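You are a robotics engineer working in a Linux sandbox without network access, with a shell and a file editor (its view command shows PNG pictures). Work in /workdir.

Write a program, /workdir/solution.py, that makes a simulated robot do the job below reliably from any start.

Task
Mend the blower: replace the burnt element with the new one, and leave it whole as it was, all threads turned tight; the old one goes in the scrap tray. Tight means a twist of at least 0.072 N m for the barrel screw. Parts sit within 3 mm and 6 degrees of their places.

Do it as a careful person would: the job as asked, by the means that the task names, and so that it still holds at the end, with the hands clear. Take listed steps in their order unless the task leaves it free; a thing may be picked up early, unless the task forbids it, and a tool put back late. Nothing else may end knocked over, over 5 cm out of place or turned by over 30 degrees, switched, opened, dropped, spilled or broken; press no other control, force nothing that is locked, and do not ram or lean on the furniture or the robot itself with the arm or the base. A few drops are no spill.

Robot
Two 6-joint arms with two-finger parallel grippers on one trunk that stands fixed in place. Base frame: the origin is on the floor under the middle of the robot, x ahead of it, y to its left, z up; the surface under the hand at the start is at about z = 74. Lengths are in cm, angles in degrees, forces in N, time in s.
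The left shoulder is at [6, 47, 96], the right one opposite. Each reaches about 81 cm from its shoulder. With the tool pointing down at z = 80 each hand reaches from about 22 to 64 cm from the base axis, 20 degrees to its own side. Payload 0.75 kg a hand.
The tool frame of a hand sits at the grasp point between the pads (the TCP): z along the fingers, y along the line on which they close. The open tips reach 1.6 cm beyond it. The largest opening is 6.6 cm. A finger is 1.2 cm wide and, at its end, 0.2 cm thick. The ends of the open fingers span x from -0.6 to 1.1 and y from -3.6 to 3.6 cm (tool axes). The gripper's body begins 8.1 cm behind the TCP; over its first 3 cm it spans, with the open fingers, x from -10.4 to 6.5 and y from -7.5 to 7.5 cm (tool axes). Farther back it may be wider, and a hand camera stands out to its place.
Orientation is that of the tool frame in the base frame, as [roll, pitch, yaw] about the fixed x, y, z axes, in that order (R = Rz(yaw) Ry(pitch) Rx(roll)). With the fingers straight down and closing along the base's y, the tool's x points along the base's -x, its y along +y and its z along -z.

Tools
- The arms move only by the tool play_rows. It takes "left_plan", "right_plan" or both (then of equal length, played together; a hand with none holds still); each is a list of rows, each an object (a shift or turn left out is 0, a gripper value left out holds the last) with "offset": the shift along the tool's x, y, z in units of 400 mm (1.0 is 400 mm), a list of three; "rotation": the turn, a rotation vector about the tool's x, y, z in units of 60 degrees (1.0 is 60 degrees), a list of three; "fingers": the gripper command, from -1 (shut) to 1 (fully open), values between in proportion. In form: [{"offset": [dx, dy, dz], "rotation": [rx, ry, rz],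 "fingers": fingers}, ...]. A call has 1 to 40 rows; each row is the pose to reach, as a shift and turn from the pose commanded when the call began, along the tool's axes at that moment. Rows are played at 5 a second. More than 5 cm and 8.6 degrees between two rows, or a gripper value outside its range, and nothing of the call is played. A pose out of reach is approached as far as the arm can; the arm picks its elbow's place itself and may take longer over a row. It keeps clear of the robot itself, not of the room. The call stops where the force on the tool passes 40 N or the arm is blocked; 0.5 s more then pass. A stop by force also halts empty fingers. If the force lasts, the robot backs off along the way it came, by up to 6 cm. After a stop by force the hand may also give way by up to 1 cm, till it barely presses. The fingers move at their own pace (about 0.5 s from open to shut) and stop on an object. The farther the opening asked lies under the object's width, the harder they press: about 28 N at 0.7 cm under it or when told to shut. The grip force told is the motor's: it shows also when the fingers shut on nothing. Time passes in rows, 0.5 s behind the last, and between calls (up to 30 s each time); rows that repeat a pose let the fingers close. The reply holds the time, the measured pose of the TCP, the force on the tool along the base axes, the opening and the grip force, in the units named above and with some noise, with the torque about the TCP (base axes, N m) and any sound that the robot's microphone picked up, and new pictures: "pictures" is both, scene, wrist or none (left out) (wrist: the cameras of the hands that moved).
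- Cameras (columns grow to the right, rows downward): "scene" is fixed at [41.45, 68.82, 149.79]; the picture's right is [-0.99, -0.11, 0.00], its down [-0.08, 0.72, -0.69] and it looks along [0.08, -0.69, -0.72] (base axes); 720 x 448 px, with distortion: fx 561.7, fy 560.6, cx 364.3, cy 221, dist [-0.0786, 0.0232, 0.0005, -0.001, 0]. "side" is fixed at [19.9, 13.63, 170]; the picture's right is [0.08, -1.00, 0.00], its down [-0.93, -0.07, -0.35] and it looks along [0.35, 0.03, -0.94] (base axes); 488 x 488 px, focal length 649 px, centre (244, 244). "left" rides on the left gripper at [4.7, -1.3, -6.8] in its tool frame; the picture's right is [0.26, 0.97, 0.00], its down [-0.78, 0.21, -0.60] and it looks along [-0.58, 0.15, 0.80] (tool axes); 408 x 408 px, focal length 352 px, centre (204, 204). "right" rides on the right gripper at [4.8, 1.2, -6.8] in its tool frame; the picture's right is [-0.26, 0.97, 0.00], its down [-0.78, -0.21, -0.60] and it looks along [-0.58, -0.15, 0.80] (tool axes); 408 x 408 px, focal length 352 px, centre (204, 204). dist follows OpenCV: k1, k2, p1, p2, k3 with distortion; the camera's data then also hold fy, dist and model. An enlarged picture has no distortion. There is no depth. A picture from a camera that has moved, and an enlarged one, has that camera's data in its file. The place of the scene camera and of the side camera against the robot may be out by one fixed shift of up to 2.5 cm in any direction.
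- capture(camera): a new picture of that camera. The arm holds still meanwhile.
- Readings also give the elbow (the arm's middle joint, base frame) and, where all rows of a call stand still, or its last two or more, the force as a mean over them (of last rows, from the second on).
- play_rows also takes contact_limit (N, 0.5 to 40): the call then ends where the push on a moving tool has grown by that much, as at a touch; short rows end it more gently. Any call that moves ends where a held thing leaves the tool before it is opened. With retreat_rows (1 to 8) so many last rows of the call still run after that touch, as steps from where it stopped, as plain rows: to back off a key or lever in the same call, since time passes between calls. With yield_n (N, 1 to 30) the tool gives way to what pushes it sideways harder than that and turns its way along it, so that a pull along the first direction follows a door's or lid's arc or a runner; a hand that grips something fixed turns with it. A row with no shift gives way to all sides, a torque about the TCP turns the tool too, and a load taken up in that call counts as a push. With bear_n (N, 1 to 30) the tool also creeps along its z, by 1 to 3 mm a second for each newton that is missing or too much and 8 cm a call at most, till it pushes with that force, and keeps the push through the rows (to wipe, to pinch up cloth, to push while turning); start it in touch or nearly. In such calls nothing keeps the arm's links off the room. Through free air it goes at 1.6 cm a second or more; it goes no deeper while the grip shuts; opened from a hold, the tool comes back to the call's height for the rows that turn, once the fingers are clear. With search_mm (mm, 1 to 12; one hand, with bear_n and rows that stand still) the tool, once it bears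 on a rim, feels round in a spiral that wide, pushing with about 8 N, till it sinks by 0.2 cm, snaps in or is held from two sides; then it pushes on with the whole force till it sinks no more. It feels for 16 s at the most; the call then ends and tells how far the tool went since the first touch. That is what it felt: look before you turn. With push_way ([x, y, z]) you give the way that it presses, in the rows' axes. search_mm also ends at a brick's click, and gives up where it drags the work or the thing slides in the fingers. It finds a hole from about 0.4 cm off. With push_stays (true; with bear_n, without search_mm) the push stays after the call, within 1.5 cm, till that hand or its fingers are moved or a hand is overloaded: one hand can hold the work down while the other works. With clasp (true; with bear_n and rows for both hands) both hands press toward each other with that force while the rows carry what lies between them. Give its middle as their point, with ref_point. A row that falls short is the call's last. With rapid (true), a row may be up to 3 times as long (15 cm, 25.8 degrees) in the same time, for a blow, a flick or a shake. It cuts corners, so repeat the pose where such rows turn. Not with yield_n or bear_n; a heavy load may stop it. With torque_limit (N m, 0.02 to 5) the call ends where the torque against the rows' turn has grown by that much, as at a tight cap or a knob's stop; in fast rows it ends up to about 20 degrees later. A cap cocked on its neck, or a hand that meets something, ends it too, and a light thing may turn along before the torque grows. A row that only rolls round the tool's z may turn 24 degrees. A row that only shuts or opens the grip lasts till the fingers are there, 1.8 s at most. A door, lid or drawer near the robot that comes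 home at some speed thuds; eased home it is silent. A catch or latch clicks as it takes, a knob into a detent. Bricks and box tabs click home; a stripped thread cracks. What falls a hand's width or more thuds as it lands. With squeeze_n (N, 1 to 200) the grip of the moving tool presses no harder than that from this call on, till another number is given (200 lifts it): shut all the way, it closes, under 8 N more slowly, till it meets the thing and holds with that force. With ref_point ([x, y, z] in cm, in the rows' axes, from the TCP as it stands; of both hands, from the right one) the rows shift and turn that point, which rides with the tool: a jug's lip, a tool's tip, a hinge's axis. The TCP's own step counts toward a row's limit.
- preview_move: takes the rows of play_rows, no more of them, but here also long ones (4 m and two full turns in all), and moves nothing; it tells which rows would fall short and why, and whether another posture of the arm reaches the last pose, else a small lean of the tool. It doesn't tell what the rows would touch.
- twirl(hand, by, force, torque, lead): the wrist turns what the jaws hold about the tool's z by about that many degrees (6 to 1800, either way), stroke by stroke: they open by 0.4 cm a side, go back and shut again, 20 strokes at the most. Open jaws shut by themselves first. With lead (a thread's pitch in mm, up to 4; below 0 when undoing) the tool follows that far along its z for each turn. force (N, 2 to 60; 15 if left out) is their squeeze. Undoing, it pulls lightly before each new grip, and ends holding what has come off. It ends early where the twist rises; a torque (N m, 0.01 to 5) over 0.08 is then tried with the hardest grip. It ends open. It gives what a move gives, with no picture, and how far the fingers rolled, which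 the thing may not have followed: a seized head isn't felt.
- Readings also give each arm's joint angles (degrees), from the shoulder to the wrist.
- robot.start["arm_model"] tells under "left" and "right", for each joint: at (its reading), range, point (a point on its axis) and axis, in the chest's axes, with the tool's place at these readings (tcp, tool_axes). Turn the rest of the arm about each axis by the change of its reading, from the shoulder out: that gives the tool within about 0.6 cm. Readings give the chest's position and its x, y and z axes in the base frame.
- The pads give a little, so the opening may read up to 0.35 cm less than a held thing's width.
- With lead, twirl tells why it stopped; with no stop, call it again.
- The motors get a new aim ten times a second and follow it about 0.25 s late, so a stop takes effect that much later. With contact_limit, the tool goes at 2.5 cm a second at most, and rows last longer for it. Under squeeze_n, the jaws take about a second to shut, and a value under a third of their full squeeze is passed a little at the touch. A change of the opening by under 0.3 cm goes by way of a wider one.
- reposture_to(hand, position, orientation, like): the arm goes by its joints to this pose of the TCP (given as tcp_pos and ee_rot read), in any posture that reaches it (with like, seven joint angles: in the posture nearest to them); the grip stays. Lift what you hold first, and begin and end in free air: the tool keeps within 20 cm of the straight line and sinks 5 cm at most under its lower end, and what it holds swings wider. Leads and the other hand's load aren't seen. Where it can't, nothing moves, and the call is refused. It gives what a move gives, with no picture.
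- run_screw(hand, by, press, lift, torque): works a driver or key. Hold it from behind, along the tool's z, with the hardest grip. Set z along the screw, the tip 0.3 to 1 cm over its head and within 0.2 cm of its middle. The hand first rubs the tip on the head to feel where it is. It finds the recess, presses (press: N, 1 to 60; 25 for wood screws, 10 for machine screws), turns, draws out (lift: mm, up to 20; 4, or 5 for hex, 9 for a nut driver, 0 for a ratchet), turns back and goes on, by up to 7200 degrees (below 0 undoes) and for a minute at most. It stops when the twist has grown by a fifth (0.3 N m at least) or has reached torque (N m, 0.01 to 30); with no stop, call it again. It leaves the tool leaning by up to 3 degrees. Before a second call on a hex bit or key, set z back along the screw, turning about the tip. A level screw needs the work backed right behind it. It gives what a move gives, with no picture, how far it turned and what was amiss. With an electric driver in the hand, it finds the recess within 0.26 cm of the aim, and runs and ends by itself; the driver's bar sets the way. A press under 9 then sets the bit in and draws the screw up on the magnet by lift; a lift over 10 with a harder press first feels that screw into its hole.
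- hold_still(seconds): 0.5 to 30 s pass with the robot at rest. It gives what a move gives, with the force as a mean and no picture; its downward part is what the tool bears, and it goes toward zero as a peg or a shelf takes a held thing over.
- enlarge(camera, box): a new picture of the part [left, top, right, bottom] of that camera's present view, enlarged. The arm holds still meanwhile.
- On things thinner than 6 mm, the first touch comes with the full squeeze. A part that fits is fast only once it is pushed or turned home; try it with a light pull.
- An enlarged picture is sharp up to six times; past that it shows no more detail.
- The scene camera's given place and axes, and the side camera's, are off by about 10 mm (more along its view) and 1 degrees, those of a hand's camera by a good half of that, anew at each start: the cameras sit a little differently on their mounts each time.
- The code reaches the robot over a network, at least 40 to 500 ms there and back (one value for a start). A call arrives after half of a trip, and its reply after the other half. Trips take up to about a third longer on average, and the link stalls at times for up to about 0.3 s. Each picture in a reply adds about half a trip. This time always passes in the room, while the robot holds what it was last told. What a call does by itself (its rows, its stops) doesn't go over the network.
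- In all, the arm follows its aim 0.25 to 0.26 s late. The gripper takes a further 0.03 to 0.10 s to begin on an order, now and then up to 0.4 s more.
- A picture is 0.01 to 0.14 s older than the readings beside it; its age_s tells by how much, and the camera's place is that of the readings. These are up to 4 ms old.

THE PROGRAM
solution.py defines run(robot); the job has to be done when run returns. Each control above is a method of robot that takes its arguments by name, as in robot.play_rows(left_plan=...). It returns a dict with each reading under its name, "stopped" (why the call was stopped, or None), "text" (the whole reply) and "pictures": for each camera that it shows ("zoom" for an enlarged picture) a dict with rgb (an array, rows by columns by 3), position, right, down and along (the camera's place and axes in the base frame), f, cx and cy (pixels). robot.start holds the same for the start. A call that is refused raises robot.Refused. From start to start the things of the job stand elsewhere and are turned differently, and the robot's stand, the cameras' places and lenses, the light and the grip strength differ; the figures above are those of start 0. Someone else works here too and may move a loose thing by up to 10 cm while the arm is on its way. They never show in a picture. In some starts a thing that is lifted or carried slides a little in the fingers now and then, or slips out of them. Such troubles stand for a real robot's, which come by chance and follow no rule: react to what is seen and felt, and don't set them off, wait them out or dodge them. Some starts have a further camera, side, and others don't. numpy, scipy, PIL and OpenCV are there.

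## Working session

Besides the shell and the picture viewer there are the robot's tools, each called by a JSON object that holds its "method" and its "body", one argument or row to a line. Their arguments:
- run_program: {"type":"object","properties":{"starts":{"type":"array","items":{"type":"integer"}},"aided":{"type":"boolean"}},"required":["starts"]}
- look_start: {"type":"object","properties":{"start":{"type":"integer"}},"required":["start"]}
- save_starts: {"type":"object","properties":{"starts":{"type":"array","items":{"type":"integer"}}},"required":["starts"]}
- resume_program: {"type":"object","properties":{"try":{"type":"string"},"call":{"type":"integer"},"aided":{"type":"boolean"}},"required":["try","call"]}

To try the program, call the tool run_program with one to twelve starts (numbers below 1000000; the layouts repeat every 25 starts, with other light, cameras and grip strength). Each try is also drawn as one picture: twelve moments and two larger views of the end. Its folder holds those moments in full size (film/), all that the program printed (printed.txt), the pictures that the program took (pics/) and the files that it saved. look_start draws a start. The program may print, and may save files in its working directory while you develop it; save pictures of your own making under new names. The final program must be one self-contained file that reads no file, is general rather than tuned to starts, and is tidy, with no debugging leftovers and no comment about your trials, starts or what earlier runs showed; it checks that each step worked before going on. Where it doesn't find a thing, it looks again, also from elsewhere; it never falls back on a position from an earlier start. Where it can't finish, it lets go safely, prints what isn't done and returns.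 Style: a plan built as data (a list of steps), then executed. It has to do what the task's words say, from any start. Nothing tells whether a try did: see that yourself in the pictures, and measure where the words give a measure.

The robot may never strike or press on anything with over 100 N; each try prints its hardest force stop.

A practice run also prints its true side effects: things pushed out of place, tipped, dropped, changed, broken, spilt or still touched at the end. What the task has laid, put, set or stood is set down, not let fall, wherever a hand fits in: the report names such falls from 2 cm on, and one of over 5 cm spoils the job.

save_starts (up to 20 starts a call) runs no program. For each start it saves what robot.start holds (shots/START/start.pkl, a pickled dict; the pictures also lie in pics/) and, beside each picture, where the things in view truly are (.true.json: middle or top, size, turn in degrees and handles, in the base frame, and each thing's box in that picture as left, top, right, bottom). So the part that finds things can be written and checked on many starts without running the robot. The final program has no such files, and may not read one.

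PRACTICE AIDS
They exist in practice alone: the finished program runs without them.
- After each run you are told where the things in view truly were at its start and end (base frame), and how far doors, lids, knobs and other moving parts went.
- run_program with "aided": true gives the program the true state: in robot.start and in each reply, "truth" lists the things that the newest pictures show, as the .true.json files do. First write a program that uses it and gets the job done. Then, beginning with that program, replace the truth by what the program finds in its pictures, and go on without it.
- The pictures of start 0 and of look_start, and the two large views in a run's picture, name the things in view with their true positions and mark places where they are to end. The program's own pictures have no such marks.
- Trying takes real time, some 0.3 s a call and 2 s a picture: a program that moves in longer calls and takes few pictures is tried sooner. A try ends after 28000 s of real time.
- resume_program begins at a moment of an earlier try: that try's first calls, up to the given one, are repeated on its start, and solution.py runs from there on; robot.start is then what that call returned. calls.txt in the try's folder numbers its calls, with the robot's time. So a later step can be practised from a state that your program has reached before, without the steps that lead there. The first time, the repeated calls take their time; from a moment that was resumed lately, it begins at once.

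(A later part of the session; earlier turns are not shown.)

```bash
cd /workdir; cat dev/src/f_world.py dev/src/g_room.py
```

```text
# ---------------------------------------------------------------- what is known

def play_about(pivot, effect):
    """Restates shifts and turns about a pivot (the columns) as shifts and turns about the origin."""
    return np.vstack([effect[:3] + np.radians(np.cross(pivot, effect[3:].T)).T, effect[3:]])


class Thing:
    """A rigid thing. Its pose is held in the frame of its parent: a thing, an arm, or the base (None)."""

    def __init__(self, name, model, slot):
        self.name, self.model, self.slot = name, model, slot
        self.parent = self.p = self.R = None


class World:
    """One Kalman filter over the errors of both arms and the poses of all things."""

    ARM_SPREAD = np.r_[1, 2, 2.5, 2, 2.5, 2, 0, [0.008] * 4, 0, 0.35, 0.35, 0.8, [0.45] * 3, [0.08] * 3, [0.15] * 3]
    JITTER = np.diag(vec(0.008, 0.008, 0.02, 0.03, 0.03, 0.03) ** 2)

    def __init__(self, link):
        self.link = link
        self.left, self.right = self.arms = Arm(link, "left"), Arm(link, "right")
        self.slots = {arm: slice(k * ARM_ERRORS, (k + 1) * ARM_ERRORS) for k, arm in enumerate(self.arms)}
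        self.things = {name: Thing(name, model, slice(2 * ARM_ERRORS + 6 * k, 2 * ARM_ERRORS + 6 * k + 6))
                       for k, (name, model) in enumerate(MODELS.items())}
        self.spread = np.diag(np.r_[self.ARM_SPREAD, self.ARM_SPREAD, np.zeros(6 * len(MODELS))] ** 2)
        self.joints = {arm: arm.q for arm in self.arms}
        self.mounts = {}
        for arm in self.arms:
            p, R = arm.pose()
            at, axes = self.camera_as_read(link.robot.start["pictures"][arm.side])
            self.mounts[arm] = R.T @ (at - p), R.T @ axes

    def __getitem__(self, name):
        return self.things[name]

    def riders(self, parent):
        return [thing for thing in self.things.values() if thing.parent is parent]

    @staticmethod
    def camera_as_read(picture):
        return vec(*picture["position"]), orthonormal(np.c_[picture["right"], picture["down"], picture["along"]])

    def put(self, thing, parent, p, R, spread, pivot=ORIGIN):
        """Starts afresh on a thing: its pose in its parent's frame, and how unsure that is."""
        thing.parent, thing.p, thing.R = parent, np.array(p, float), R
        self.spread[thing.slot, :] = self.spread[:, thing.slot] = 0
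        self.loosen(thing, spread, pivot)

    def loosen(self, thing, spread, pivot=ORIGIN, axes=UPRIGHT):
        """Allows that a thing has shifted, and turned about a point of its own (in its parent's axes)."""
        effect = play_about(thing.R @ pivot, np.kron(np.eye(2), axes) * spread)
        self.spread[thing.slot, thing.slot] += effect @ effect.T

    def doubt_arms(self):
        """Allows that the hands are not quite where they were thought to be."""
        for slot in self.slots.values():
            local = np.arange(slot.start, slot.stop)[LOCAL]
            self.spread[local, local] += (3 * self.ARM_SPREAD[LOCAL]) ** 2

    def relative(self, item, base):
        """The present pose of a thing or a hand in the frame of another."""
        self.catch_up()
        (p, R), (at, axes) = self.pose(item), self.pose(base)
        return axes.T @ (p - at), axes.T @ R

    def place_of(self, item, point=ORIGIN):
        p, R = self.relative(item, None)
        return p + R @ point

    def catch_up(self, arm=None, q=None):
        """Takes in the arms' readings. What was learnt of one posture fades as an arm leaves it."""
        for each in self.arms:
            joints = q if each is arm else each.q
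            kept = np.exp(-norm((joints - self.joints[each]) * [1, 1, 1, 0.5, 0.5, 0.03]) / 40)
            local = np.arange(self.slots[each].start, self.slots[each].stop)[LOCAL]
            each.errors[LOCAL] *= kept
            self.spread[local, :] *= kept
            self.spread[:, local] *= kept
            self.spread[local, local] += (1 - kept ** 2) * self.ARM_SPREAD[LOCAL] ** 2
            self.joints[each] = joints

    def pose(self, item, change=None):
        """The pose of a thing or a hand in the base frame, if the state were changed so."""
        change = np.zeros(len(self.spread)) if change is None else change
        if item is None:
            return np.zeros(3), np.eye(3)
        if isinstance(item, Arm):
            return item.pose_at(self.joints[item], item.errors + change[self.slots[item]])
        at, axes = self.pose(item.parent, change)
        own = change[item.slot]
        return at + axes @ (item.p + own[:3]), axes @ turn(own[3:]) @ item.R

    def camera(self, arm, change=None):
        change = np.zeros(len(self.spread)) if change is None else change
        p, R = self.pose(arm, change)
        error = (arm.errors + change[self.slots[arm]])[MOUNT]
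        at, axes = self.mounts[arm]
        return p + R @ (at + axes @ error[:3]), R @ axes @ turn(error[3:])

    def seen_from(self, viewer, item, change=None):
        """The pose of a thing or a hand before an arm's camera, or on another thing."""
        p, R = self.pose(item, change)
        eye, axes = (self.camera if isinstance(viewer, Arm) else self.pose)(viewer, change)
        return axes.T @ (p - eye), axes.T @ R

    def sensitivity(self, viewer, item, change=0):
        """That pose, how it changes with the state, and how unsure it is."""
        change = change + np.zeros(len(self.spread))
        p, R = self.seen_from(viewer, item, change)
        owners, A = set(), np.zeros((6, len(change)))
        for link in (viewer, item):
            while link is not None:
                owners.add(link)
                link = getattr(link, "parent", None)
        for owner in owners:
            slot = self.slots[owner] if isinstance(owner, Arm) else owner.slot
            for k in range(slot.start, slot.stop):
                probe = change.copy()
                probe[k] += 1e-3
                at, axes = self.seen_from(viewer, item, probe)
                skew = axes @ R.T
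                A[:, k] = np.r_[at - p, np.degrees([skew[2, 1], skew[0, 2], skew[1, 0]])] / 1e-3
        return p, R, A, A @ self.spread @ A.T + self.JITTER

    def screen(self, arm, view, but):
        """The faces of all else that may hide something from this camera."""
        def faces(item, model):
            p, R = self.seen_from(arm, item)
            quads = model.quads[model.solid & model.facing(-R.T @ p)] @ R.T + p
            pixels = view.project(quads)
            return quads[np.all((pixels.max(axis=1) > -25) & (pixels.min(axis=1) < view.size + 25), axis=1)
                         & (quads[..., 2].max(axis=1) > 0.5)
                         | (quads[..., 2].min(axis=1) < 0.5) & (quads[..., 2].max(axis=1) > 0.5)]

        things = [faces(thing, thing.model) for thing in self.things.values() if thing.p is not None and thing is not but]
        hands = [faces(hand, hand_model(hand.gap)) for hand in self.arms if hand is not but]
        return Screen(np.concatenate([NO_SCREEN.things, *things]), np.concatenate(hands))

    def accept(self, arm, picture):
        """Makes a hand camera's picture the present one."""
        at, axes = self.camera_as_read(picture)
        R = axes @ self.mounts[arm][1].T
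        self.catch_up(arm, arm.chain.polish(at - R @ self.mounts[arm][0], R, arm.q, damping=1e-3))
        return View(picture)

    def snap(self, arm, around=None, width=None):
        """A new picture; with a point and a width in cm, an enlarged one of that part."""
        if around is None:
            return self.accept(arm, self.link.call("capture", camera=arm.side)["pictures"][arm.side])
        self.catch_up()
        whole = View(self.link.robot.start["pictures"][arm.side])
        eye, axes = self.camera(arm)
        point = axes.T @ (around - eye)
        half = np.clip(whole.f * width / 2 / max(point[2], 1), 35, whole.size.min() / 2)
        middle = np.clip(whole.project(point), half, whole.size - half)
        box = np.r_[middle - half, middle + half].round().astype(int).tolist()
        return self.accept(arm, self.link.call("enlarge", camera=arm.side, box=box)["pictures"]["zoom"])

    def learn(self, viewer, item, place, axes, information):
        """Takes in a new estimate of a pose, and the information that has gone into it."""
        change = np.zeros(len(self.spread))
        for _ in range(2):
            p, R, A, spread = self.sensitivity(viewer, item, change)
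            gain = np.linalg.solve(spread, A @ self.spread).T
            step = np.r_[place - p, rotvec(axes @ R.T)]
            change = gain @ (step + A @ change)
            if norm(step) < 1:
                break
        self.spread -= gain @ (spread - np.linalg.inv(np.linalg.inv(spread) + information)) @ gain.T
        self.spread = (self.spread + self.spread.T) / 2
        for arm in self.arms:
            arm.errors += change[self.slots[arm]]
        for thing in self.things.values():
            if thing.p is not None:
                thing.p, thing.R = thing.p + change[thing.slot][:3], turn(change[thing.slot][3:]) @ thing.R

    def touch(self, thing, base, place, within):
        """Learns that a thing's origin is at this place on another, within so much along each axis."""
        p, R, _, spread = self.sensitivity(base, thing)
        information = np.diag(np.r_[1 / np.square(within), ORIGIN])
        step = np.linalg.solve(np.linalg.inv(spread) + information, information @ np.r_[place - p, ORIGIN])
        self.learn(base, thing, p + step[:3], turn(step[3:]) @ R, information)

    def match(self, arm, view, item):
        """Fits a thing, or a hand's fingers, in a picture: the share of its edges found, and what that tells."""
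        model = hand_model(item.gap) if isinstance(item, Arm) else item.model
        p, R, _, spread = self.sensitivity(arm, item)
        step, narrowed, found, _ = view.fit(model, p, R, spread, self.screen(arm, view, item))
        lesson = p + step[:3], turn(step[3:]) @ R, np.linalg.inv(narrowed) - np.linalg.inv(spread)
        return found if step @ np.linalg.solve(spread, step) < 45 else 0, lesson

    def observe(self, arm, view, item):
        """Learns from a picture of an item if enough of it is found; returns the share of its edges found."""
        found, lesson = self.match(arm, view, item)
        if found > 0.4:
            self.learn(arm, item, *lesson)
        return found

    def make_out(self, arm, view, thing, plays, pivot, needed, guesses=((0, 0, 0),)):
        """Learns from a picture of a thing that may have moved about a point of its own; returns whether it shows.

        It tries each of the plays, with each guess of a slide, a roll, and a swing about its parent's y.
        """
        before, best, state = (thing.p, thing.R, self.spread), needed - 0.08, None
        for (slide, roll, sway), play in itertools.product(guesses, plays):
            R = turn(Y * sway) @ thing.R @ turn(Z * roll)
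            thing.p, thing.R, self.spread = thing.p + thing.R @ pivot + R @ (slide * Z - pivot), R, self.spread.copy()
            self.loosen(thing, play, pivot)
            found, lesson = self.match(arm, view, thing)
            if found > best + 0.08:
                best, state, chosen = found, (thing.p, thing.R, self.spread), lesson
            thing.p, thing.R, self.spread = before
            if best > 0.78:
                break
        if state:
            thing.p, thing.R, self.spread = state
            self.learn(arm, thing, *chosen)
        return state is not None

    def find(self, arm, view, thing, rests, places, needed, depth=0.25):
        """Searches a picture for a thing that rests on the mat, at one of these places in its parent's frame.

        The rests list the ways it may rest: the height of its middle, and its axes.
        """
        base, base_axes = self.seen_from(arm, thing.parent)
        model, screen = thing.model, self.screen(arm, view, thing)
        scores = np.array([view.scan(model, base + (places + height * Z - R @ model.middle) @ base_axes.T, base_axes @ R)
                           for height, R in rests])
        spread = vec(0.5 + depth / 2, 0.5 + depth / 2, depth, 1 + 2 * depth, 1 + 2 * depth, 6)
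        best, pose = 2.1 * needed, None
        for _ in range(6):
            way, place = np.unravel_index(scores.argmax(), scores.shape)
            height, R = rests[way]
            p = places[place] + height * Z - R @ model.middle
            at, axes = base + base_axes @ p, base_axes @ R
            effect = np.kron(np.eye(2), base_axes) @ play_about(R @ model.middle, np.diag(spread))
            step, _, found, _ = view.fit(model, at, axes, effect @ effect.T, screen)
            merit = found + view.likeness(model, at + step[:3], turn(step[3:]) @ axes, screen)
            if merit > best:
                best, pose = merit, (p + base_axes.T @ step[:3] * (1, 1, 0), turn(base_axes.T @ step[3:] * Z) @ R)
            alike = [norm(rotvec(R.T @ other)) < 50 for _, other in rests]
            scores[np.ix_(alike, np.linalg.norm(places - places[place], axis=1) < 2.5)] = 0
        if pose:
            self.put(thing, thing.parent, *pose, spread * (1, 1, 0.2, 0.4, 0.4, 1), model.middle)
        return pose is not None

    def pin_scores(self, arm, view, thing, flips):
        """How well an element's pins show for each way of turning it about its middle."""
        p, R = self.seen_from(arm, thing)
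        model, screen, scores = thing.model, self.screen(arm, view, thing), []
        for flip in flips:
            at, axes = p + R @ (model.middle - flip @ model.middle), R @ flip
            body = model.quads[model.facing(-axes.T @ at) & (model.quads[..., 2].min(axis=1) >= 0)] @ axes.T + at
            _, _, found, count = view.fit(PINS, at, axes, np.diag(vec(0.04, 0.04, 0.04, 1, 1, 1) ** 2),
                                          Screen(np.concatenate([screen.things, body]), screen.hands))
            scores.append(found * count / (count + 30))
        return np.array(scores)


# ---------------------------------------------------------------- keeping clear

class Room:
    """The free space round one hand and what it holds, as it is now."""

    # How far a way rises at its start, falls at its end, and keeps back toward the shoulder.
    DETOURS = [(0, 0, 0), (5, 0, 0), (0, 5, 0), (5, 5, 0), (12, 0, 0), (0, 12, 0), (12, 12, 0), (3, 3, 10),
               (22, 5, 0), (5, 22, 0), (12, 12, 12), (22, 22, 0), (22, 22, 12)]

    def __init__(self, world, arm, gap=None, but=()):
        world.catch_up()
        self.arm = arm
        self.own, others = [hand_model(arm.gap if gap is None else gap).cloud], [np.full((1, 3), 999.0)]
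        for thing in world.things.values():
            if thing.p is None or thing in but:
                continue
            p, R = (thing.p, thing.R) if thing.parent is arm else world.pose(thing)
            (self.own if thing.parent is arm else others).append(thing.model.cloud @ R.T + p)
        for hand in world.arms:
            if hand is not arm and hand not in but:
                p, R = world.pose(hand)
                others.append(hand_model(hand.gap).cloud @ R.T + p)
        self.floor = TABLE_HEIGHT
        if world["board"].p is not None:
            p, R = world.pose(world["board"])
            self.floor = p[2]
            others.append(BEYOND_MAT @ R.T + p)
        self.own, self.others = np.vstack(self.own), cKDTree(np.vstack(others))

    def clearance(self, p, R, most=3.0):
        """The least distance to another thing, with the tool at this pose."""
        return min(self.others.query(self.own @ R.T + p, distance_upper_bound=most)[0].min(), most)

    def height(self, p, R):
        return (self.own @ R[2]).min() + p[2] - self.floor

    def leeway(self, p, R, needed, most=0.5):
        """The room on the way in to this pose, along the fingers; what is far from their tips has to keep farther off.

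        It stops reckoning once that is less than needed.
        """
        for back in (0, 1, 2.5, 5, 8, 11):
            scale = 1 + 0.15 * np.minimum(back + FINGERTIP - self.own[:, 2], 14)
            gaps = self.others.query((self.own - back * Z) @ R.T + p, distance_upper_bound=most * scale.max())[0]
            most = min(most, (gaps / scale).min())
            if most < needed:
                break
        return most

    def is_free(self, stops, margin):
        """Whether the way through these joint angles is free; its ends may be as tight as they are."""
        ends = [self.arm.pose_at(q) for q in (stops[0], stops[-1])]
        room = [min(self.clearance(*end), self.height(*end)) for end in ends]
        for a, b in zip(stops, stops[1:]):
            count = int(np.abs((b - a) * (1, 1, 1, 0.4, 0.5, 0.25)).max() / 2) + 2
            for share in np.linspace(0, 1, count):
                p, R = self.arm.pose_at(a + (b - a) * share)
                needed = min([margin] + [0.85 * free + 0.15 * norm(p - end[0]) for free, end in zip(room, ends)])
                if min(self.clearance(p, R, margin), self.height(p, R)) < needed:
                    return False
        return True

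    def aloft(self, q, lift, back):
        """Joint angles for the same axes, higher up and nearer to the shoulder."""
        p, R = self.arm.pose_at(q)
        inward = unit((self.arm.chain.shoulder - p) * (1, 1, 0))
        for extra in range(0, 30, 2):
            raised = self.arm.joints_for(p + lift * Z + (back + extra) * inward, R, q)
            if raised is not None:
                return raised
        return q

    def route(self, goal):
        """Joint angles through which the hand gets to the goal without touching anything."""
        here = self.arm.q
        p, R = self.arm.pose_at(here)
        drawn_back = [self.arm.joints_for(p - by * R[:, 2], R, here) for by in (3, 8)]
        starts = [[here]] + [[here, q] for q in drawn_back if q is not None]
        for margin, start, (rise, fall, back) in itertools.product((2.5, 1.2), starts, self.DETOURS):
            stops = start + [self.aloft(q, lift, back) for q, lift in ((start[-1], rise), (goal, fall)) if lift]
            if self.is_free(stops + [goal], margin):
                return stops[1:] + [goal]
        raise Trouble(f"there is no free way for the {self.arm.side} hand")
```

```bash
cd /workdir; cat dev/src/h_look.py
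```

```text
# ---------------------------------------------------------------- looking

def standing(name, yaws=(0,), foot=0.0):
    return [(foot + MODELS[name].middle[2], turn(Z * yaw)) for yaw in yaws]


def lying(height, yaws, rise=0.0):
    return [(height, frame(heading(yaw) + rise * Z, Z)) for yaw in yaws]


def disc(centre, radius):
    """Places all over the level round a centre."""
    steps = np.arange(-radius, radius, 0.55)
    return np.array([(centre[0] + x, centre[1] + y, 0) for x in steps for y in steps if np.hypot(x, y) < radius])


# The ways in which each thing may rest on the mat.
RESTS = {"driver": lying(1.35, range(0, 360, 9), rise=0.044), "tray": standing("tray", range(0, 180, 10)),
         "blower": standing("blower", range(0, 360, 9), PLATE_HEIGHT),
         "new element": lying(1.15, range(0, 180, 15)), "burnt element": lying(1.15, range(0, 180, 15)),
         "barrel": standing("barrel", range(0, 180, 15)), "sleeve": standing("sleeve"),
         "guard": standing("guard"), "nozzle": standing("nozzle")}
# The stack from the inside out, with the height of each part's foot over the plate.
SEATS = {"burnt element": 0, "new element": 0, "sleeve": 0, "barrel": 0, "guard": 0, "nozzle": 6.9}
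SHIFTED = vec(0.4, 0.4, 0.02, 0.1, 0.1, 4)
WELL_SEEN = 0.55
# The share of its edges that a thing on the mat has to show. The nozzle mirrors the mat, and shows fewer.
SHOWN_ON_MAT = collections.defaultdict(lambda: WELL_SEEN, nozzle=0.37)


class Eyes:
    """Moves the hands through free air and finds things with their cameras."""

    def __init__(self, robot):
        self.link = Link(robot)
        self.world = World(self.link)
        self.left, self.right = self.world.arms
        self.board, self.blower = self.world["board"], self.world["blower"]
        self.last_seen = {"blower": (0, 0), "tray": (4, -26), "driver": (-9, -24), "new element": (4, -14)}

    def travel(self, arm, p, R, about=ORIGIN):
        """Takes a point of the tool to p, round whatever is in the way."""
        R = arm.leaned(p, R, about)
        for stop in Room(self.world, arm).route(arm.reach(p - R @ about, R)):
            arm.sweep(stop)

    def stand_by(self, arm):
        spot = arm.chain.shoulder + vec(24, -0.4 * arm.chain.shoulder[1], 10)
        if norm(arm.pose()[0] - spot) > 6:
            self.travel(arm, spot, downward(bearing(arm.chain.shoulder - spot)))

    def part_hands(self):
        """Both hands go to stand by. The left one goes first: it is the upper one where they meet."""
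        self.stand_by(self.left)
        self.stand_by(self.right)

    def face(self, arm, target, distance, side=0, tilt=0):
        """Aims a hand's camera at a point: from the shoulder's side, or from so many degrees round it."""
        at, axes = self.world.mounts[arm]
        sight = at + distance * axes @ unit(vec(0, -0.2, 1))
        room = Room(self.world, arm)
        for detour in (0, 30, -30, 60, -60, 100, -100):
            R = downward(bearing(arm.chain.shoulder - target) + side + detour) @ turn(Y * tilt)
            R = arm.leaned(target, R, sight)
            p = target - R @ sight
            if arm.joints_for(p, R) is not None and min(room.clearance(p, R), room.height(p, R)) > 1.5:
                return self.travel(arm, p, R)
        raise Trouble(f"the {arm.side} camera cannot be aimed at {np.round(target)}")

    def nearer_arm(self, target):
        """The free hand that is nearer to a point; the other one is taken out of its way."""
        free = [arm for arm in self.world.arms if self.held_by(arm) is None] or self.world.arms
        chosen = min(free, key=lambda arm: norm(arm.chain.shoulder - target))
        self.stand_by(self.other(chosen))
        return chosen

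    def other(self, arm):
        return self.right if arm is self.left else self.left

    def held_by(self, arm):
        return next(iter(self.world.riders(arm)), None)

    def see(self, arm, *items, around=None, width=None):
        """Takes a picture and learns from it; returns how much of the last item was found."""
        self.view = self.world.snap(arm, around, width)
        return [self.world.observe(arm, self.view, item) for item in items if self.is_known(item)][-1]

    @staticmethod
    def is_known(item):
        return isinstance(item, Arm) or item.p is not None

    def learn_mount(self, hand):
        """The fingers, at several openings, tell how the camera sits on the hand."""
        arm = getattr(self, hand)
        if arm is self.left:
            self.stand_by(self.right)
        for side in (0, 50, -50):
            self.face(arm, vec(44, 0.3 * arm.chain.shoulder[1], TABLE_HEIGHT), 44, side)
            found = []
            for opening in (3.2, 1.4, arm.OPENING):
                arm.set_fingers(opening)
                found.append(self.see(arm, arm))
            if min(found) > WELL_SEEN:
                return
        raise Trouble(f"the {arm.side} camera does not show its fingers clearly")

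    def find_kit(self):
        world, arm = self.world, self.left
        rests = [(TABLE_HEIGHT + height, R) for height, R in RESTS["blower"]]
        for x, y, side in ((45, 16, 0), (45, 16, -50), (45, 34, 0), (45, -2, 0), (30, 16, 0), (58, 16, 0)):
            self.face(arm, vec(x, y, TABLE_HEIGHT + 4), 44, side)
            view = world.snap(arm)
            if world.find(arm, view, self.blower, rests, disc((x, y), 20), WELL_SEEN, depth=1.2):
                world.put(self.board, None, self.blower.p - PLATE_HEIGHT * Z, self.blower.R, (2, 2, 0.7, 0.1, 0.1, 3))
                world.put(self.blower, self.board, PLATE_HEIGHT * Z, UPRIGHT, (0.4, 0.4, 0.02, 0.03, 0.03, 3))
                for name, height in SEATS.items():
                    if name != "new element":
                        world.put(world[name], self.blower, height * Z, UPRIGHT, (0.04, 0.04, 0.03, 0.3, 0.3, 1))
                if all(world.observe(arm, view, thing) > 0.5 for thing in (self.blower, self.board)):
                    return
                for thing in world.things.values():
                    thing.parent = thing.p = None
        raise Trouble("the blower is not to be seen")

    def look_over(self, spot, distance, side):
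        """Looks at a spot of the mat with the nearer hand's camera; returns that arm, or None if it cannot."""
        target = self.world.place_of(self.board, spot)
        arm = self.nearer_arm(target)
        try:
            self.face(arm, target, distance, side, 15)
        except Trouble:
            return None
        self.see(arm, self.blower, self.board)
        return arm

    def seek(self, thing):
        """Searches the mat for a thing, first where it was last; a find has to show from a second side, too."""
        world, near, mistaken = self.world, self.last_seen[thing.name], [(*block, 0) for block in BLOCKS]
        lookouts = [(*near[:2], 0), (*near[:2], 70), (0, 12, 0), (3, -18, -60), (-8, -22, 0), (0, 30, 0),
                    (6, 8, 80), (-8, 4, -70), (6, -32, 0)]
        thing.parent, thing.model = self.board, SKETCHES.get(thing.name, thing.model)
        room = Room(world, self.left, but=(self.board, self.right, thing, *world.riders(thing)))
        last, needed = (thing.p, thing.R), SHOWN_ON_MAT[thing.name]
        for x, y, side in lookouts:
            arm = self.look_over(vec(x, y, 1), 38, side)
            (p, R), places = world.pose(self.board), disc((x, y), 17)
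            free = ((places[:, 0] < MAT_EDGE + 1) & (room.others.query((places + Z) @ R.T + p)[0] > 1)
                    & (cKDTree(mistaken).query(places)[0] > 2.4))
            if arm and world.find(arm, self.view, thing, RESTS[thing.name], places[free], needed):
                if abs(thing.R[2, 2]) < 0.5:
                    world.loosen(thing, (0, 0, 0, 0, 0, 10), axes=thing.R)
                else:
                    world.loosen(thing, (0, 0, 0.3, 1, 1, 0))
                world.observe(arm, self.view, thing)
                middle = thing.p + thing.R @ thing.model.middle
                arm = self.look_over(middle, 30, side - 50)
                if arm and world.make_out(arm, self.view, thing, [SHIFTED / 2], thing.model.middle, needed):
                    return
                mistaken.append(middle * (1, 1, 0))
                thing.p, thing.R = last
        raise Trouble(f"the {thing.name} is not to be seen")

    def find(self, name):
        if self.world[name].p is None:
            self.seek(self.world[name])

    def forget(self, thing):
        """Gives up what was believed of a thing, so that it is sought afresh."""
        p, R = self.world.relative(thing, self.board)
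        self.last_seen[thing.name] = p + R @ thing.model.middle
        thing.parent, thing.p = self.board, None

    def lose(self, thing, why):
        self.forget(thing)
        raise Trouble(f"the {thing.name} {why}")

    def check_blower(self):
        """Looks at the blower from afar, and seeks it if it is not where it was."""
        self.stand_by(self.right)
        self.face(self.left, self.world.place_of(self.blower), 34, 0, 15)
        self.world.loosen(self.blower, SHIFTED)
        if self.see(self.left, self.board, self.blower) < WELL_SEEN:
            self.seek(self.blower)

    def check_on(self, arm, thing, play=SHIFTED):
        """Looks at a thing that was left alone for a while, and learns where it is now."""
        self.see(arm, self.blower, self.board)
        if not self.world.make_out(arm, self.view, thing, (play, 3 * play), thing.model.middle, SHOWN_ON_MAT[thing.name]):
            self.lose(thing, "is not where it was")

    def find_pins(self, thing):
        """Learns from close by at which end of a lying element its pins are, and how they are rolled."""
        world, middle, thing.model = self.world, thing.model.middle, SKETCHES[thing.name]
        flips = [turn(X * end) @ turn(Z * roll) for end in (0, 180) for roll in range(0, 180, 12)]
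        arm, scores = self.nearer_arm(world.place_of(thing, middle)), 0
        for side in (0, 60, -60, 120):
            self.face(arm, world.place_of(thing, middle), 19, side, 10)
            self.check_on(arm, thing)
            self.see(arm, thing, around=world.place_of(thing, middle), width=10)
            scores = scores + world.pin_scores(arm, self.view, thing, flips)
            worse, better = sorted(np.reshape(scores, (2, -1)).max(axis=1))
            if better > 2 * worse + 0.7:
                flip, thing.model = flips[scores.argmax()], MODELS[thing.name]
                world.put(thing, self.board, thing.p + thing.R @ (middle - flip @ middle), thing.R @ flip,
                          (0.1, 0.1, 0.05, 1, 1, 1), middle)
                world.loosen(thing, (0, 0, 0, 0, 0, 6), axes=thing.R)
                world.observe(arm, self.view, thing)
                return
        self.lose(thing, "does not show its pins")

    def survey(self):
        """Learns from several views of the kit where the arms truly are."""
        world = self.world
        views = {self.left: ((0, -8, 34, 60, 0), (0, 10, 34, -80, 25), (0, 0, 30, 110, 15), (-4, 4, 28, 0, 20)),
                 self.right: ((0, -12, 40, 0, 0), (-6, -22, 30, 70, 20), (-2, -18, 30, -70, 5))}
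        for arm in world.arms:
            found = []
            for x, y, distance, side, tilt in views[arm]:
                self.face(arm, world.place_of(self.board, vec(x, y, 4)), distance, side, tilt)
                found.append(self.see(arm, self.blower, self.board))
                for name in ("guard", "nozzle"):
                    world.observe(arm, self.view, world[name])
            self.stand_by(arm)
            if max(found) < WELL_SEEN:
                raise Trouble(f"the {arm.side} camera does not show the kit")
```

```bash
cd /workdir; cat dev/src/i_hands.py
```

```text
# ---------------------------------------------------------------- handling

# How far above its foot a thing is gripped from behind and from the side,
# the opening that the jaws then read, and how hard they squeeze.
Hold = collections.namedtuple("Hold", "behind beside width squeeze")
HOLDS = {"nozzle": Hold(2.55, 1.3, 3.15, 200), "guard": Hold(5.0, 4.2, 4.35, 20), "barrel": Hold(6.2, 2.8, 3.2, 15),
         "sleeve": Hold(4.2, 0.9, 2.75, 4), "burnt element": Hold(3.9, 0.75, 2.15, 25),
         "new element": Hold(3.9, 0.75, 2.15, 25), "driver": Hold(12.85, 10.9, 2.4, 200)}
# The play of a thing in the jaws, as a rule and after it has slid; and the larger slides, rolls and swings.
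IN_JAWS = vec(0.1, 0.04, 0.1, 0.7, 1.5, 0.7)
SLID = vec(0.5, 0.05, 0.7, 1, 9, 7)
SLIPS = list(itertools.product((0, -1.5, 1.5), (0, 30, -30, 60), (0, 18, -18, 40, -40)))
# A grip on a lying thing: how far up its axis, with the camera toward its foot or its top, how the fingers
# lean along it and across it, how wide they are open, and how far their tips are to reach past its axis.
Grip = collections.namedtuple("Grip", "arm height way pitch roll opening depth")
LEAST_LEEWAY = 0.2


class Hands(Eyes):
    """Picks things up, passes them from hand to hand and sets them down.

    The left hand holds things from behind, along their axis; the right one from the side.
    """

    def __init__(self, robot):
        super().__init__(robot)
        self.taken_from = {}
        self.failed_grips = collections.Counter()

    def aim(self, thing, base, p, R, point=ORIGIN):
        """What gives a held thing this pose on a base: a place, the tool's axes, and the tool's point for it."""
        at, axes = self.world.relative(base, None)
        return at + axes @ (p + R @ point), axes @ R @ thing.R.T, thing.p + thing.R @ point

    @staticmethod
    def grip_point(thing):
        """The point of a held thing's axis that is nearest to the TCP, in the thing's frame."""
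        return Z * (-thing.p @ thing.R[:, 2])

    def back_off(self, arm):
        """Draws a hand back along its fingers until it is clear of everything."""
        room, (p, R) = Room(self.world, arm), arm.pose()
        for distance in range(16):
            goal = p - distance * R[:, 2]
            if min(room.clearance(goal, R), room.height(goal, R)) > 1.3:
                break
        if distance:
            arm.move(goal - 0.5 * R[:, 2], R, step=1.5)

    def close_in(self, arm, grip, look, back, aside=0):
        """Brings the open jaws to a grip from this far back, and to the camera's side; looks on the way."""
        p, R = grip()
        self.travel(arm, p + R @ vec(aside, 0, -back), R)
        for rest in (2.5, 0):
            look(rest)
            p, R = grip()
            arm.go(p - rest * R[:, 2], R, within=0.1, step=2)
        look(None)
        arm.settle(*grip(), within=0.07)

    def shut(self, arm, thing):
        """Shuts the jaws on a thing, which from then on rides with the hand."""
        hold = HOLDS[thing.name]
        p, R = self.world.relative(thing, arm)
        arm.set_fingers(0, 6, squeeze_n=hold.squeeze)
        if abs(arm.gap - hold.width) > 0.45:
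            arm.set_fingers(hold.width + 1.5)
            raise Trouble(f"the jaws missed the {thing.name}")
        point = Z * (-p @ R[:, 2])
        centred = swing(R[:, 2], R[:, 2] * (1, 0, 1)) @ R
        self.world.put(thing, arm, (p + R @ point) * (1, 0, 1) - centred @ point, centred, IN_JAWS, point)

    @staticmethod
    def is_gripped(thing):
        return thing.parent.gap > HOLDS[thing.name].width - 0.7

    def regard(self, thing, play=IN_JAWS):
        """Learns how a held thing sits in the jaws."""
        arm, world, pivot = thing.parent, self.world, self.grip_point(thing)
        if not self.is_gripped(thing):
            self.lose(thing, "has left the jaws")
        self.view = world.snap(arm)
        if not (world.make_out(arm, self.view, thing, (play, SLID), pivot, WELL_SEEN)
                or world.make_out(arm, self.view, thing, [SLID], pivot, WELL_SEEN + 0.1, SLIPS)):
            raise Trouble(f"the {thing.name} does not show in the jaws")

    def release(self, thing, base, p, R, spread):
        """Opens the jaws on a thing that now rests on a base, and takes the hand away."""
        arm = thing.parent
        arm.set_fingers(arm.OPENING if abs(thing.R[2, 2]) > 0.8 else arm.gap + 1.2, 3)
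        self.world.put(thing, base, p, R, spread, thing.model.middle)
        self.back_off(arm)

    def grip_from_above(self, thing, look):
        """The left hand grips a standing thing."""
        arm, world, height = self.left, self.world, HOLDS[thing.name].behind
        camera = heading(bearing(arm.chain.shoulder - world.place_of(thing)))
        if thing.name == "barrel":
            camera = along(world.relative(thing, None)[1][:, 0], camera)

        def grip():
            p, R = world.relative(thing, None)
            return p + R[:, 2] * height, frame(-R[:, 2], camera)

        arm.set_fingers(arm.OPENING)
        self.close_in(arm, grip, look, thing.model.top - height + 6, 5)
        self.shut(arm, thing)

    def pick_standing(self, thing):
        self.stand_by(self.right)
        self.grip_from_above(thing, lambda rest: self.check_on(self.left, thing, SHIFTED * (1 if rest else 0.2)))
        self.back_off(self.left)
        self.regard(thing)

    def grip_pose(self, room, thing, grip):
        """The tool's pose for a grip on a lying thing, with the fingertips off the mat; and how deep they get."""
        p, R = self.world.relative(thing, None)
        point = p + R[:, 2] * grip.height
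        axes = frame(R[:, 2] * R[2, 2] - Z, -grip.way * R[:, 2]) @ turn(X * grip.roll) @ turn(Y * grip.pitch)
        axes = grip.arm.leaned(point, axes, ORIGIN)
        depth = min(grip.depth, FINGERTIP + (0.15 - room.height(point, axes)) / axes[2, 2])
        return point - (FINGERTIP - depth) * axes[:, 2], axes, depth

    def choose_grip(self, thing):
        """The best grip on a lying thing for which there is room: if it can be, one fit for handing it over."""
        hold, choices = HOLDS[thing.name], []
        room_for = functools.lru_cache(lambda arm, gap: Room(self.world, arm, gap, but=(thing, self.other(arm))))
        for arm, height, way, pitch, roll, (slack, depth) in itertools.product(
                self.world.arms, np.arange(hold.beside, hold.behind + 0.6, 0.92), (1, -1),
                (0, 15, -15, 30, -30), (0, 11, -11, 22, -22), ((1.6, 1.6), (0.8, 1.6), (0.8, 0.55))):
            grip = Grip(arm, height, way, pitch, roll, hold.width + slack, depth)
            p, R, depth = self.grip_pose(room_for(arm, grip.opening), thing, grip)
            lean = angle_between(R[:, 2], -Z)
            ready = arm is self.right and way == 1 and height == hold.beside and abs(R[2, 0]) < 0.19
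            if lean < 36 and depth > 0.35:
                choices.append((0.06 * lean + 4 * max(0.9 - depth, 0) - 0.5 * slack - 2 * ready
                                + 0.1 * abs(height - thing.model.top / 2) + 0.01 * (abs(pitch) + abs(roll))
                                + 3 * self.failed_grips[arm.side, height, way], grip, p, R))
        best, chosen = -np.inf, None
        for cost, grip, p, R in sorted(choices, key=lambda choice: choice[0]):
            needed = max(LEAST_LEEWAY, (best + cost) / 20)
            leeway = room_for(grip.arm, grip.opening).leeway(p, R, needed) if needed < 0.5 else 0
            if leeway > needed:
                joints = [grip.arm.joints_for(p - back * R[:, 2], R) for back in (0, 11)]
                if all(q is not None and abs(q[5]) < 165 for q in joints):
                    best, chosen = 20 * leeway - cost, grip
        if chosen is None:
            raise Trouble(f"there is no room to grip the {thing.name}")
        return chosen

    def pick_lying(self, thing):
        """Picks a thing up from the side."""
        if thing.name == "new element":
            self.find_pins(thing)
        grip = self.choose_grip(thing)
        arm, world = grip.arm, self.world
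        self.failed_grips[arm.side, grip.height, grip.way] += 1
        self.stand_by(self.other(arm))
        arm.set_fingers(grip.opening)

        def pose():
            room = Room(world, arm, but=(thing, self.other(arm)))
            p, R, _ = self.grip_pose(room, thing, grip)
            if room.leeway(p, R, 0) < 0.6 * LEAST_LEEWAY:
                raise Trouble(f"there is no room to grip the {thing.name} so")
            return p, R

        self.close_in(arm, pose, lambda rest: self.check_on(arm, thing, SHIFTED * (1 if rest else 0.2)), 11)
        rested = world.relative(thing, self.board)
        self.shut(arm, thing)
        self.failed_grips.clear()
        self.taken_from.setdefault(thing.name, rested)
        self.back_off(arm)
        self.regard(thing)

    def lowered(self, room, thing, p, R, floor):
        """The aim at which a held thing, or else a fingertip, meets the floor."""
        at, axes, about = self.aim(thing, self.board, p, R, thing.model.middle)
        for _ in range(3):
            at = at + Z * (floor - room.height(at - axes @ about, axes))
            axes = room.arm.leaned(at, axes, about)
        return at, axes, about

    def set_down(self, thing, p, R, floor=0.0, look=()):
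        """Sets a held thing down in this pose on the board; returns with the hand clear of it."""
        arm, world = thing.parent, self.world
        for height in (6, 1.5):
            at, axes, about = self.lowered(Room(world, arm), thing, p, R, floor)
            (self.travel if height > 2 else Arm.go)(arm, at + height * Z, axes, about)
            self.regard(thing)
            for other in (self.blower, self.board):
                world.observe(arm, self.view, other)
            for other in look:
                if not world.make_out(arm, self.view, other, [SHIFTED / 2], other.model.middle, 0.4):
                    self.lose(other, "is not where it was")
        room = Room(world, arm, arm.gap + 1.2)
        at, axes, about = self.lowered(room, thing, p, R, floor)
        arm.go(at + 0.5 * Z, axes, about, within=0.1, step=1)
        arm.nudge(at + 0.1 * Z, axes, about)
        arm.nudge(at - 0.25 * Z, axes, about, free=False)
        here, turned = world.relative(thing, self.board)
        middle = here + turned @ thing.model.middle
        rested = swing(turned[:, 2], R[:, 2]) @ turned
        middle[2] = (p + R @ thing.model.middle)[2]
        self.release(thing, self.board, middle - rested @ thing.model.middle, rested, (0.2, 0.2, 0.03, 0.3, 0.3, 2))

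    def free_spots(self, arm, merit):
        """Places on the mat, best first: clear of other things, and as the merit of their true place says."""
        room = Room(self.world, arm, but=self.world.arms)
        spots = np.array([(x, y, 0) for x in range(-14, 12, 2) for y in range(-36, 37, 2)], float)
        p, R = self.world.relative(self.board, None)
        places = spots @ R.T + p
        return spots[np.argsort([-merit(place, free) for place, free in zip(places, room.others.query(places + Z)[0])])]

    def park(self, thing):
        """Stands the thing in the left hand on a free place of the mat, turned as it is."""
        shoulder = self.left.chain.shoulder
        spot = self.free_spots(self.left, lambda place, free: min(free, 10)
                               - 0.03 * max(abs(norm((place - shoulder)[:2]) - 41) - 6, 0) ** 2 + 0.02 * place[1])[0]
        R = self.world.relative(thing, self.board)[1]
        self.set_down(thing, spot, swing(R[:, 2], Z) @ R)

    def lay_down(self, thing, spots, floor, suits=lambda p, R: True, look=()):
        """Lays a thing that is held from the side at the first of these spots where the hand fits."""
        arm, world = thing.parent, self.world
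        room = Room(world, arm, arm.gap + 1.2, but=[self.other(arm)])
        height, lying_axes = RESTS[thing.name][0]
        up = bearing(-thing.R[2])
        for spot in spots:
            choices = []
            for yaw in range(0, 360, 15):
                R = turn(Z * yaw) @ lying_axes @ turn(-Z * up)
                p = spot + (floor + height) * Z - R @ thing.model.middle
                at, axes, about = self.lowered(room, thing, p, R, floor)
                q = arm.joints_for(at - axes @ about, axes)
                slope = abs(np.degrees(np.arcsin((axes @ thing.R)[2, 2])))
                if q is not None and abs(q[5]) < 150 and slope < 7 and suits(p, R):
                    choices.append((room.clearance(at - axes @ about, axes, 1.5) - 0.002 * abs(q[5]) - 0.03 * slope, p, R))
            merit, p, R = max(choices, key=lambda choice: choice[0], default=(0, None, None))
            if merit > 0.7:
                return self.set_down(thing, p, R, floor, look)
        raise Trouble(f"there is no place to lay the {thing.name}")

    def lay_handily(self, thing):
        """Lays a thing down where the right hand can pick it up well."""
        arm, right = thing.parent, self.right.chain.shoulder
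        self.stand_by(self.other(arm))

        def merit(place, free):
            return (min(free, 5) - 0.4 * max(norm((place - right)[:2]) - 56, 0)
                    - 0.2 * max(norm((place - arm.chain.shoulder)[:2]) - 56, 0))

        def suits(p, R):
            at, axes = self.world.relative(self.board, None)
            return angle_between(-axes @ R[:, 2], (right - at - axes @ p) * (1, 1, 0)) < 125

        self.lay_down(thing, self.free_spots(arm, merit)[:40], 0, suits)

    def meeting(self, thing):
        """The pose in which the holder offers a thing: upright, over the mat, where both hands have room."""
        world, left, right, hold = self.world, self.left, self.right, HOLDS[thing.name]
        holder, best = thing.parent, (-np.inf, None)
        rooms = {arm: Room(world, arm, but=world.arms) for arm in world.arms}
        for x, y in itertools.product((-13, -9, -5), range(-32, 1, 3)):
            spot = world.place_of(self.board, vec(x, y, 15))
            axis = unit(Z + 0.2 * heading(bearing(left.chain.shoulder - spot)))
            ahead = heading(bearing(spot - right.chain.shoulder))
            ahead = ahead - Z * (ahead @ axis) / axis[2]
            across = along(np.cross(axis, ahead), left.chain.shoulder - spot)
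            poses = {right: (spot, frame(ahead, -axis)), left: (spot + (hold.behind - hold.beside) * axis, frame(-axis, across))}
            ends = [(arm, p - back * R[:, 2], R) for arm, (p, R) in poses.items()
                    for back in (0, 7 if arm is right else thing.model.top - hold.behind + 5)]
            if all(arm.joints_for(p, R) is not None for arm, p, R in ends):
                merit = (min(rooms[arm].clearance(p, R, 5) for arm, p, R in ends)
                         - 0.1 * norm(spot - left.chain.shoulder) + 0.03 * x)
                best = max(best, (merit, (spot, poses[holder][1])), key=lambda choice: choice[0])
        if best[1] is None:
            raise Trouble("there is no place for the hands to meet")
        spot, R = best[1]
        return spot, R @ swing(thing.R[:, 2], -X if holder is right else -Z), thing.p + thing.R[:, 2] * hold.beside

    def offer(self, thing):
        """Holds a thing out to the other hand."""
        taker = self.other(thing.parent)
        self.stand_by(taker)
        taker.set_fingers(taker.OPENING)
        self.travel(thing.parent, *self.meeting(thing))
        self.regard(thing)

    def crosswise_grip(self, thing):
        """The other hand's grip on an offered thing: its fingers close crosswise to those that hold it."""
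        (p, R), hold, across = self.world.relative(thing, None), HOLDS[thing.name], thing.parent.pose()[1][:, 1]
        if thing.parent is self.right:
            return p + R[:, 2] * hold.behind, frame(-R[:, 2], along(across, self.left.chain.shoulder - p))
        ahead = frame(R[:, 2], along(across, p - self.right.chain.shoulder))[:, 0]
        return p + R[:, 2] * hold.beside - 0.4 * ahead, frame(ahead, -R[:, 2])

    def shows_to_taker(self, thing):
        """The other hand's camera learns where an offered thing is."""
        taker = self.other(thing.parent)
        self.see(taker, thing.parent)
        plays = 2 * IN_JAWS, 5 * IN_JAWS
        return self.world.make_out(taker, self.view, thing, plays, self.grip_point(thing), WELL_SEEN)

    def sight_pins(self, thing):
        """The right camera learns how the pins of the element in the left hand are rolled."""
        world, arm = self.world, self.right
        self.offer(thing)
        p, R = self.crosswise_grip(thing)
        self.travel(arm, p - 6 * R[:, 2], R)
        self.shows_to_taker(thing)
        self.view = world.snap(arm, world.place_of(thing), 5)
        rolls = [turn(Z * roll) for roll in range(-90, 90, 10)]
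        scores = world.pin_scores(arm, self.view, thing, rolls)
        thing.R = thing.R @ rolls[scores.argmax()]
        world.loosen(thing, (0, 0, 0, 0, 0, 8), axes=thing.R)
        if scores.max() < 0.35 or world.observe(arm, self.view, thing) < WELL_SEEN:
            raise Trouble(f"the {thing.name} does not show its pins")
        self.part_hands()

    def hand_over(self, thing):
        """Passes a thing to the other hand."""
        giver, taker = thing.parent, self.other(thing.parent)
        self.offer(thing)

        def look(rest):
            if not self.shows_to_taker(thing) and rest:
                raise Trouble(f"the {taker.side} camera does not show the {thing.name}")
            if not rest:
                self.see(giver, thing, taker)

        back = thing.model.top - HOLDS[thing.name].behind + 5 if taker is self.left else 7
        self.close_in(taker, lambda: self.crosswise_grip(thing), look, back)
        self.shut(taker, thing)
        giver.set_fingers(giver.OPENING, 3)
        self.back_off(giver)
        self.regard(thing)
        self.stand_by(self.left)
        self.stand_by(giver)

    def is_held_well(self, thing):
        """Whether a thing sits in its hand as that hand is meant to hold it."""
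        hold, (x, _, _) = HOLDS[thing.name], thing.p
        if thing.parent is self.right:
            return angle_between(thing.R[:, 2], -X) < 14 and abs(self.grip_point(thing)[2] - hold.beside) < 0.5
        return (angle_between(thing.R[:, 2], -Z) < 9 and abs(self.grip_point(thing)[2] - hold.behind) < 1
                and (thing.name != "driver" or abs(x) < 0.45))

    def locate(self, thing):
        """Finds a thing that is lost. A part of the stack may have fallen onto its seat."""
        if thing.name in SEATS:
            self.check_blower()
            thing.model = MODELS[thing.name]
            self.world.put(thing, self.blower, SEATS[thing.name] * Z, UPRIGHT, (0.05, 0.05, 0.2, 1, 1, 3))
            if self.see(self.left, thing, around=self.world.place_of(thing, thing.model.middle), width=14) > 0.7:
                return
            thing.p = None
        self.seek(thing)

    def fetch(self, thing, arm):
        """Gets a thing from wherever it is: into the left hand from behind, or the right one from the side."""
        for _ in range(9):
            if thing.p is None:
                self.locate(thing)
            elif thing.parent is self.blower:
                self.pull_off(thing)
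            elif thing.parent is self.board:
                (self.pick_standing if thing.R[2, 2] > 0.9 else self.pick_lying)(thing)
            elif self.is_held_well(thing):
                if thing.parent is arm:
                    return
                self.hand_over(thing)
            elif angle_between(thing.R[:, 2], -Z) > 45:
                self.lay_handily(thing)
            elif RESTS[thing.name][0][1][2, 2] > 0.9:
                self.park(thing)
            else:
                self.hand_over(thing)
        raise Trouble(f"the {thing.name} cannot be gripped well")
```

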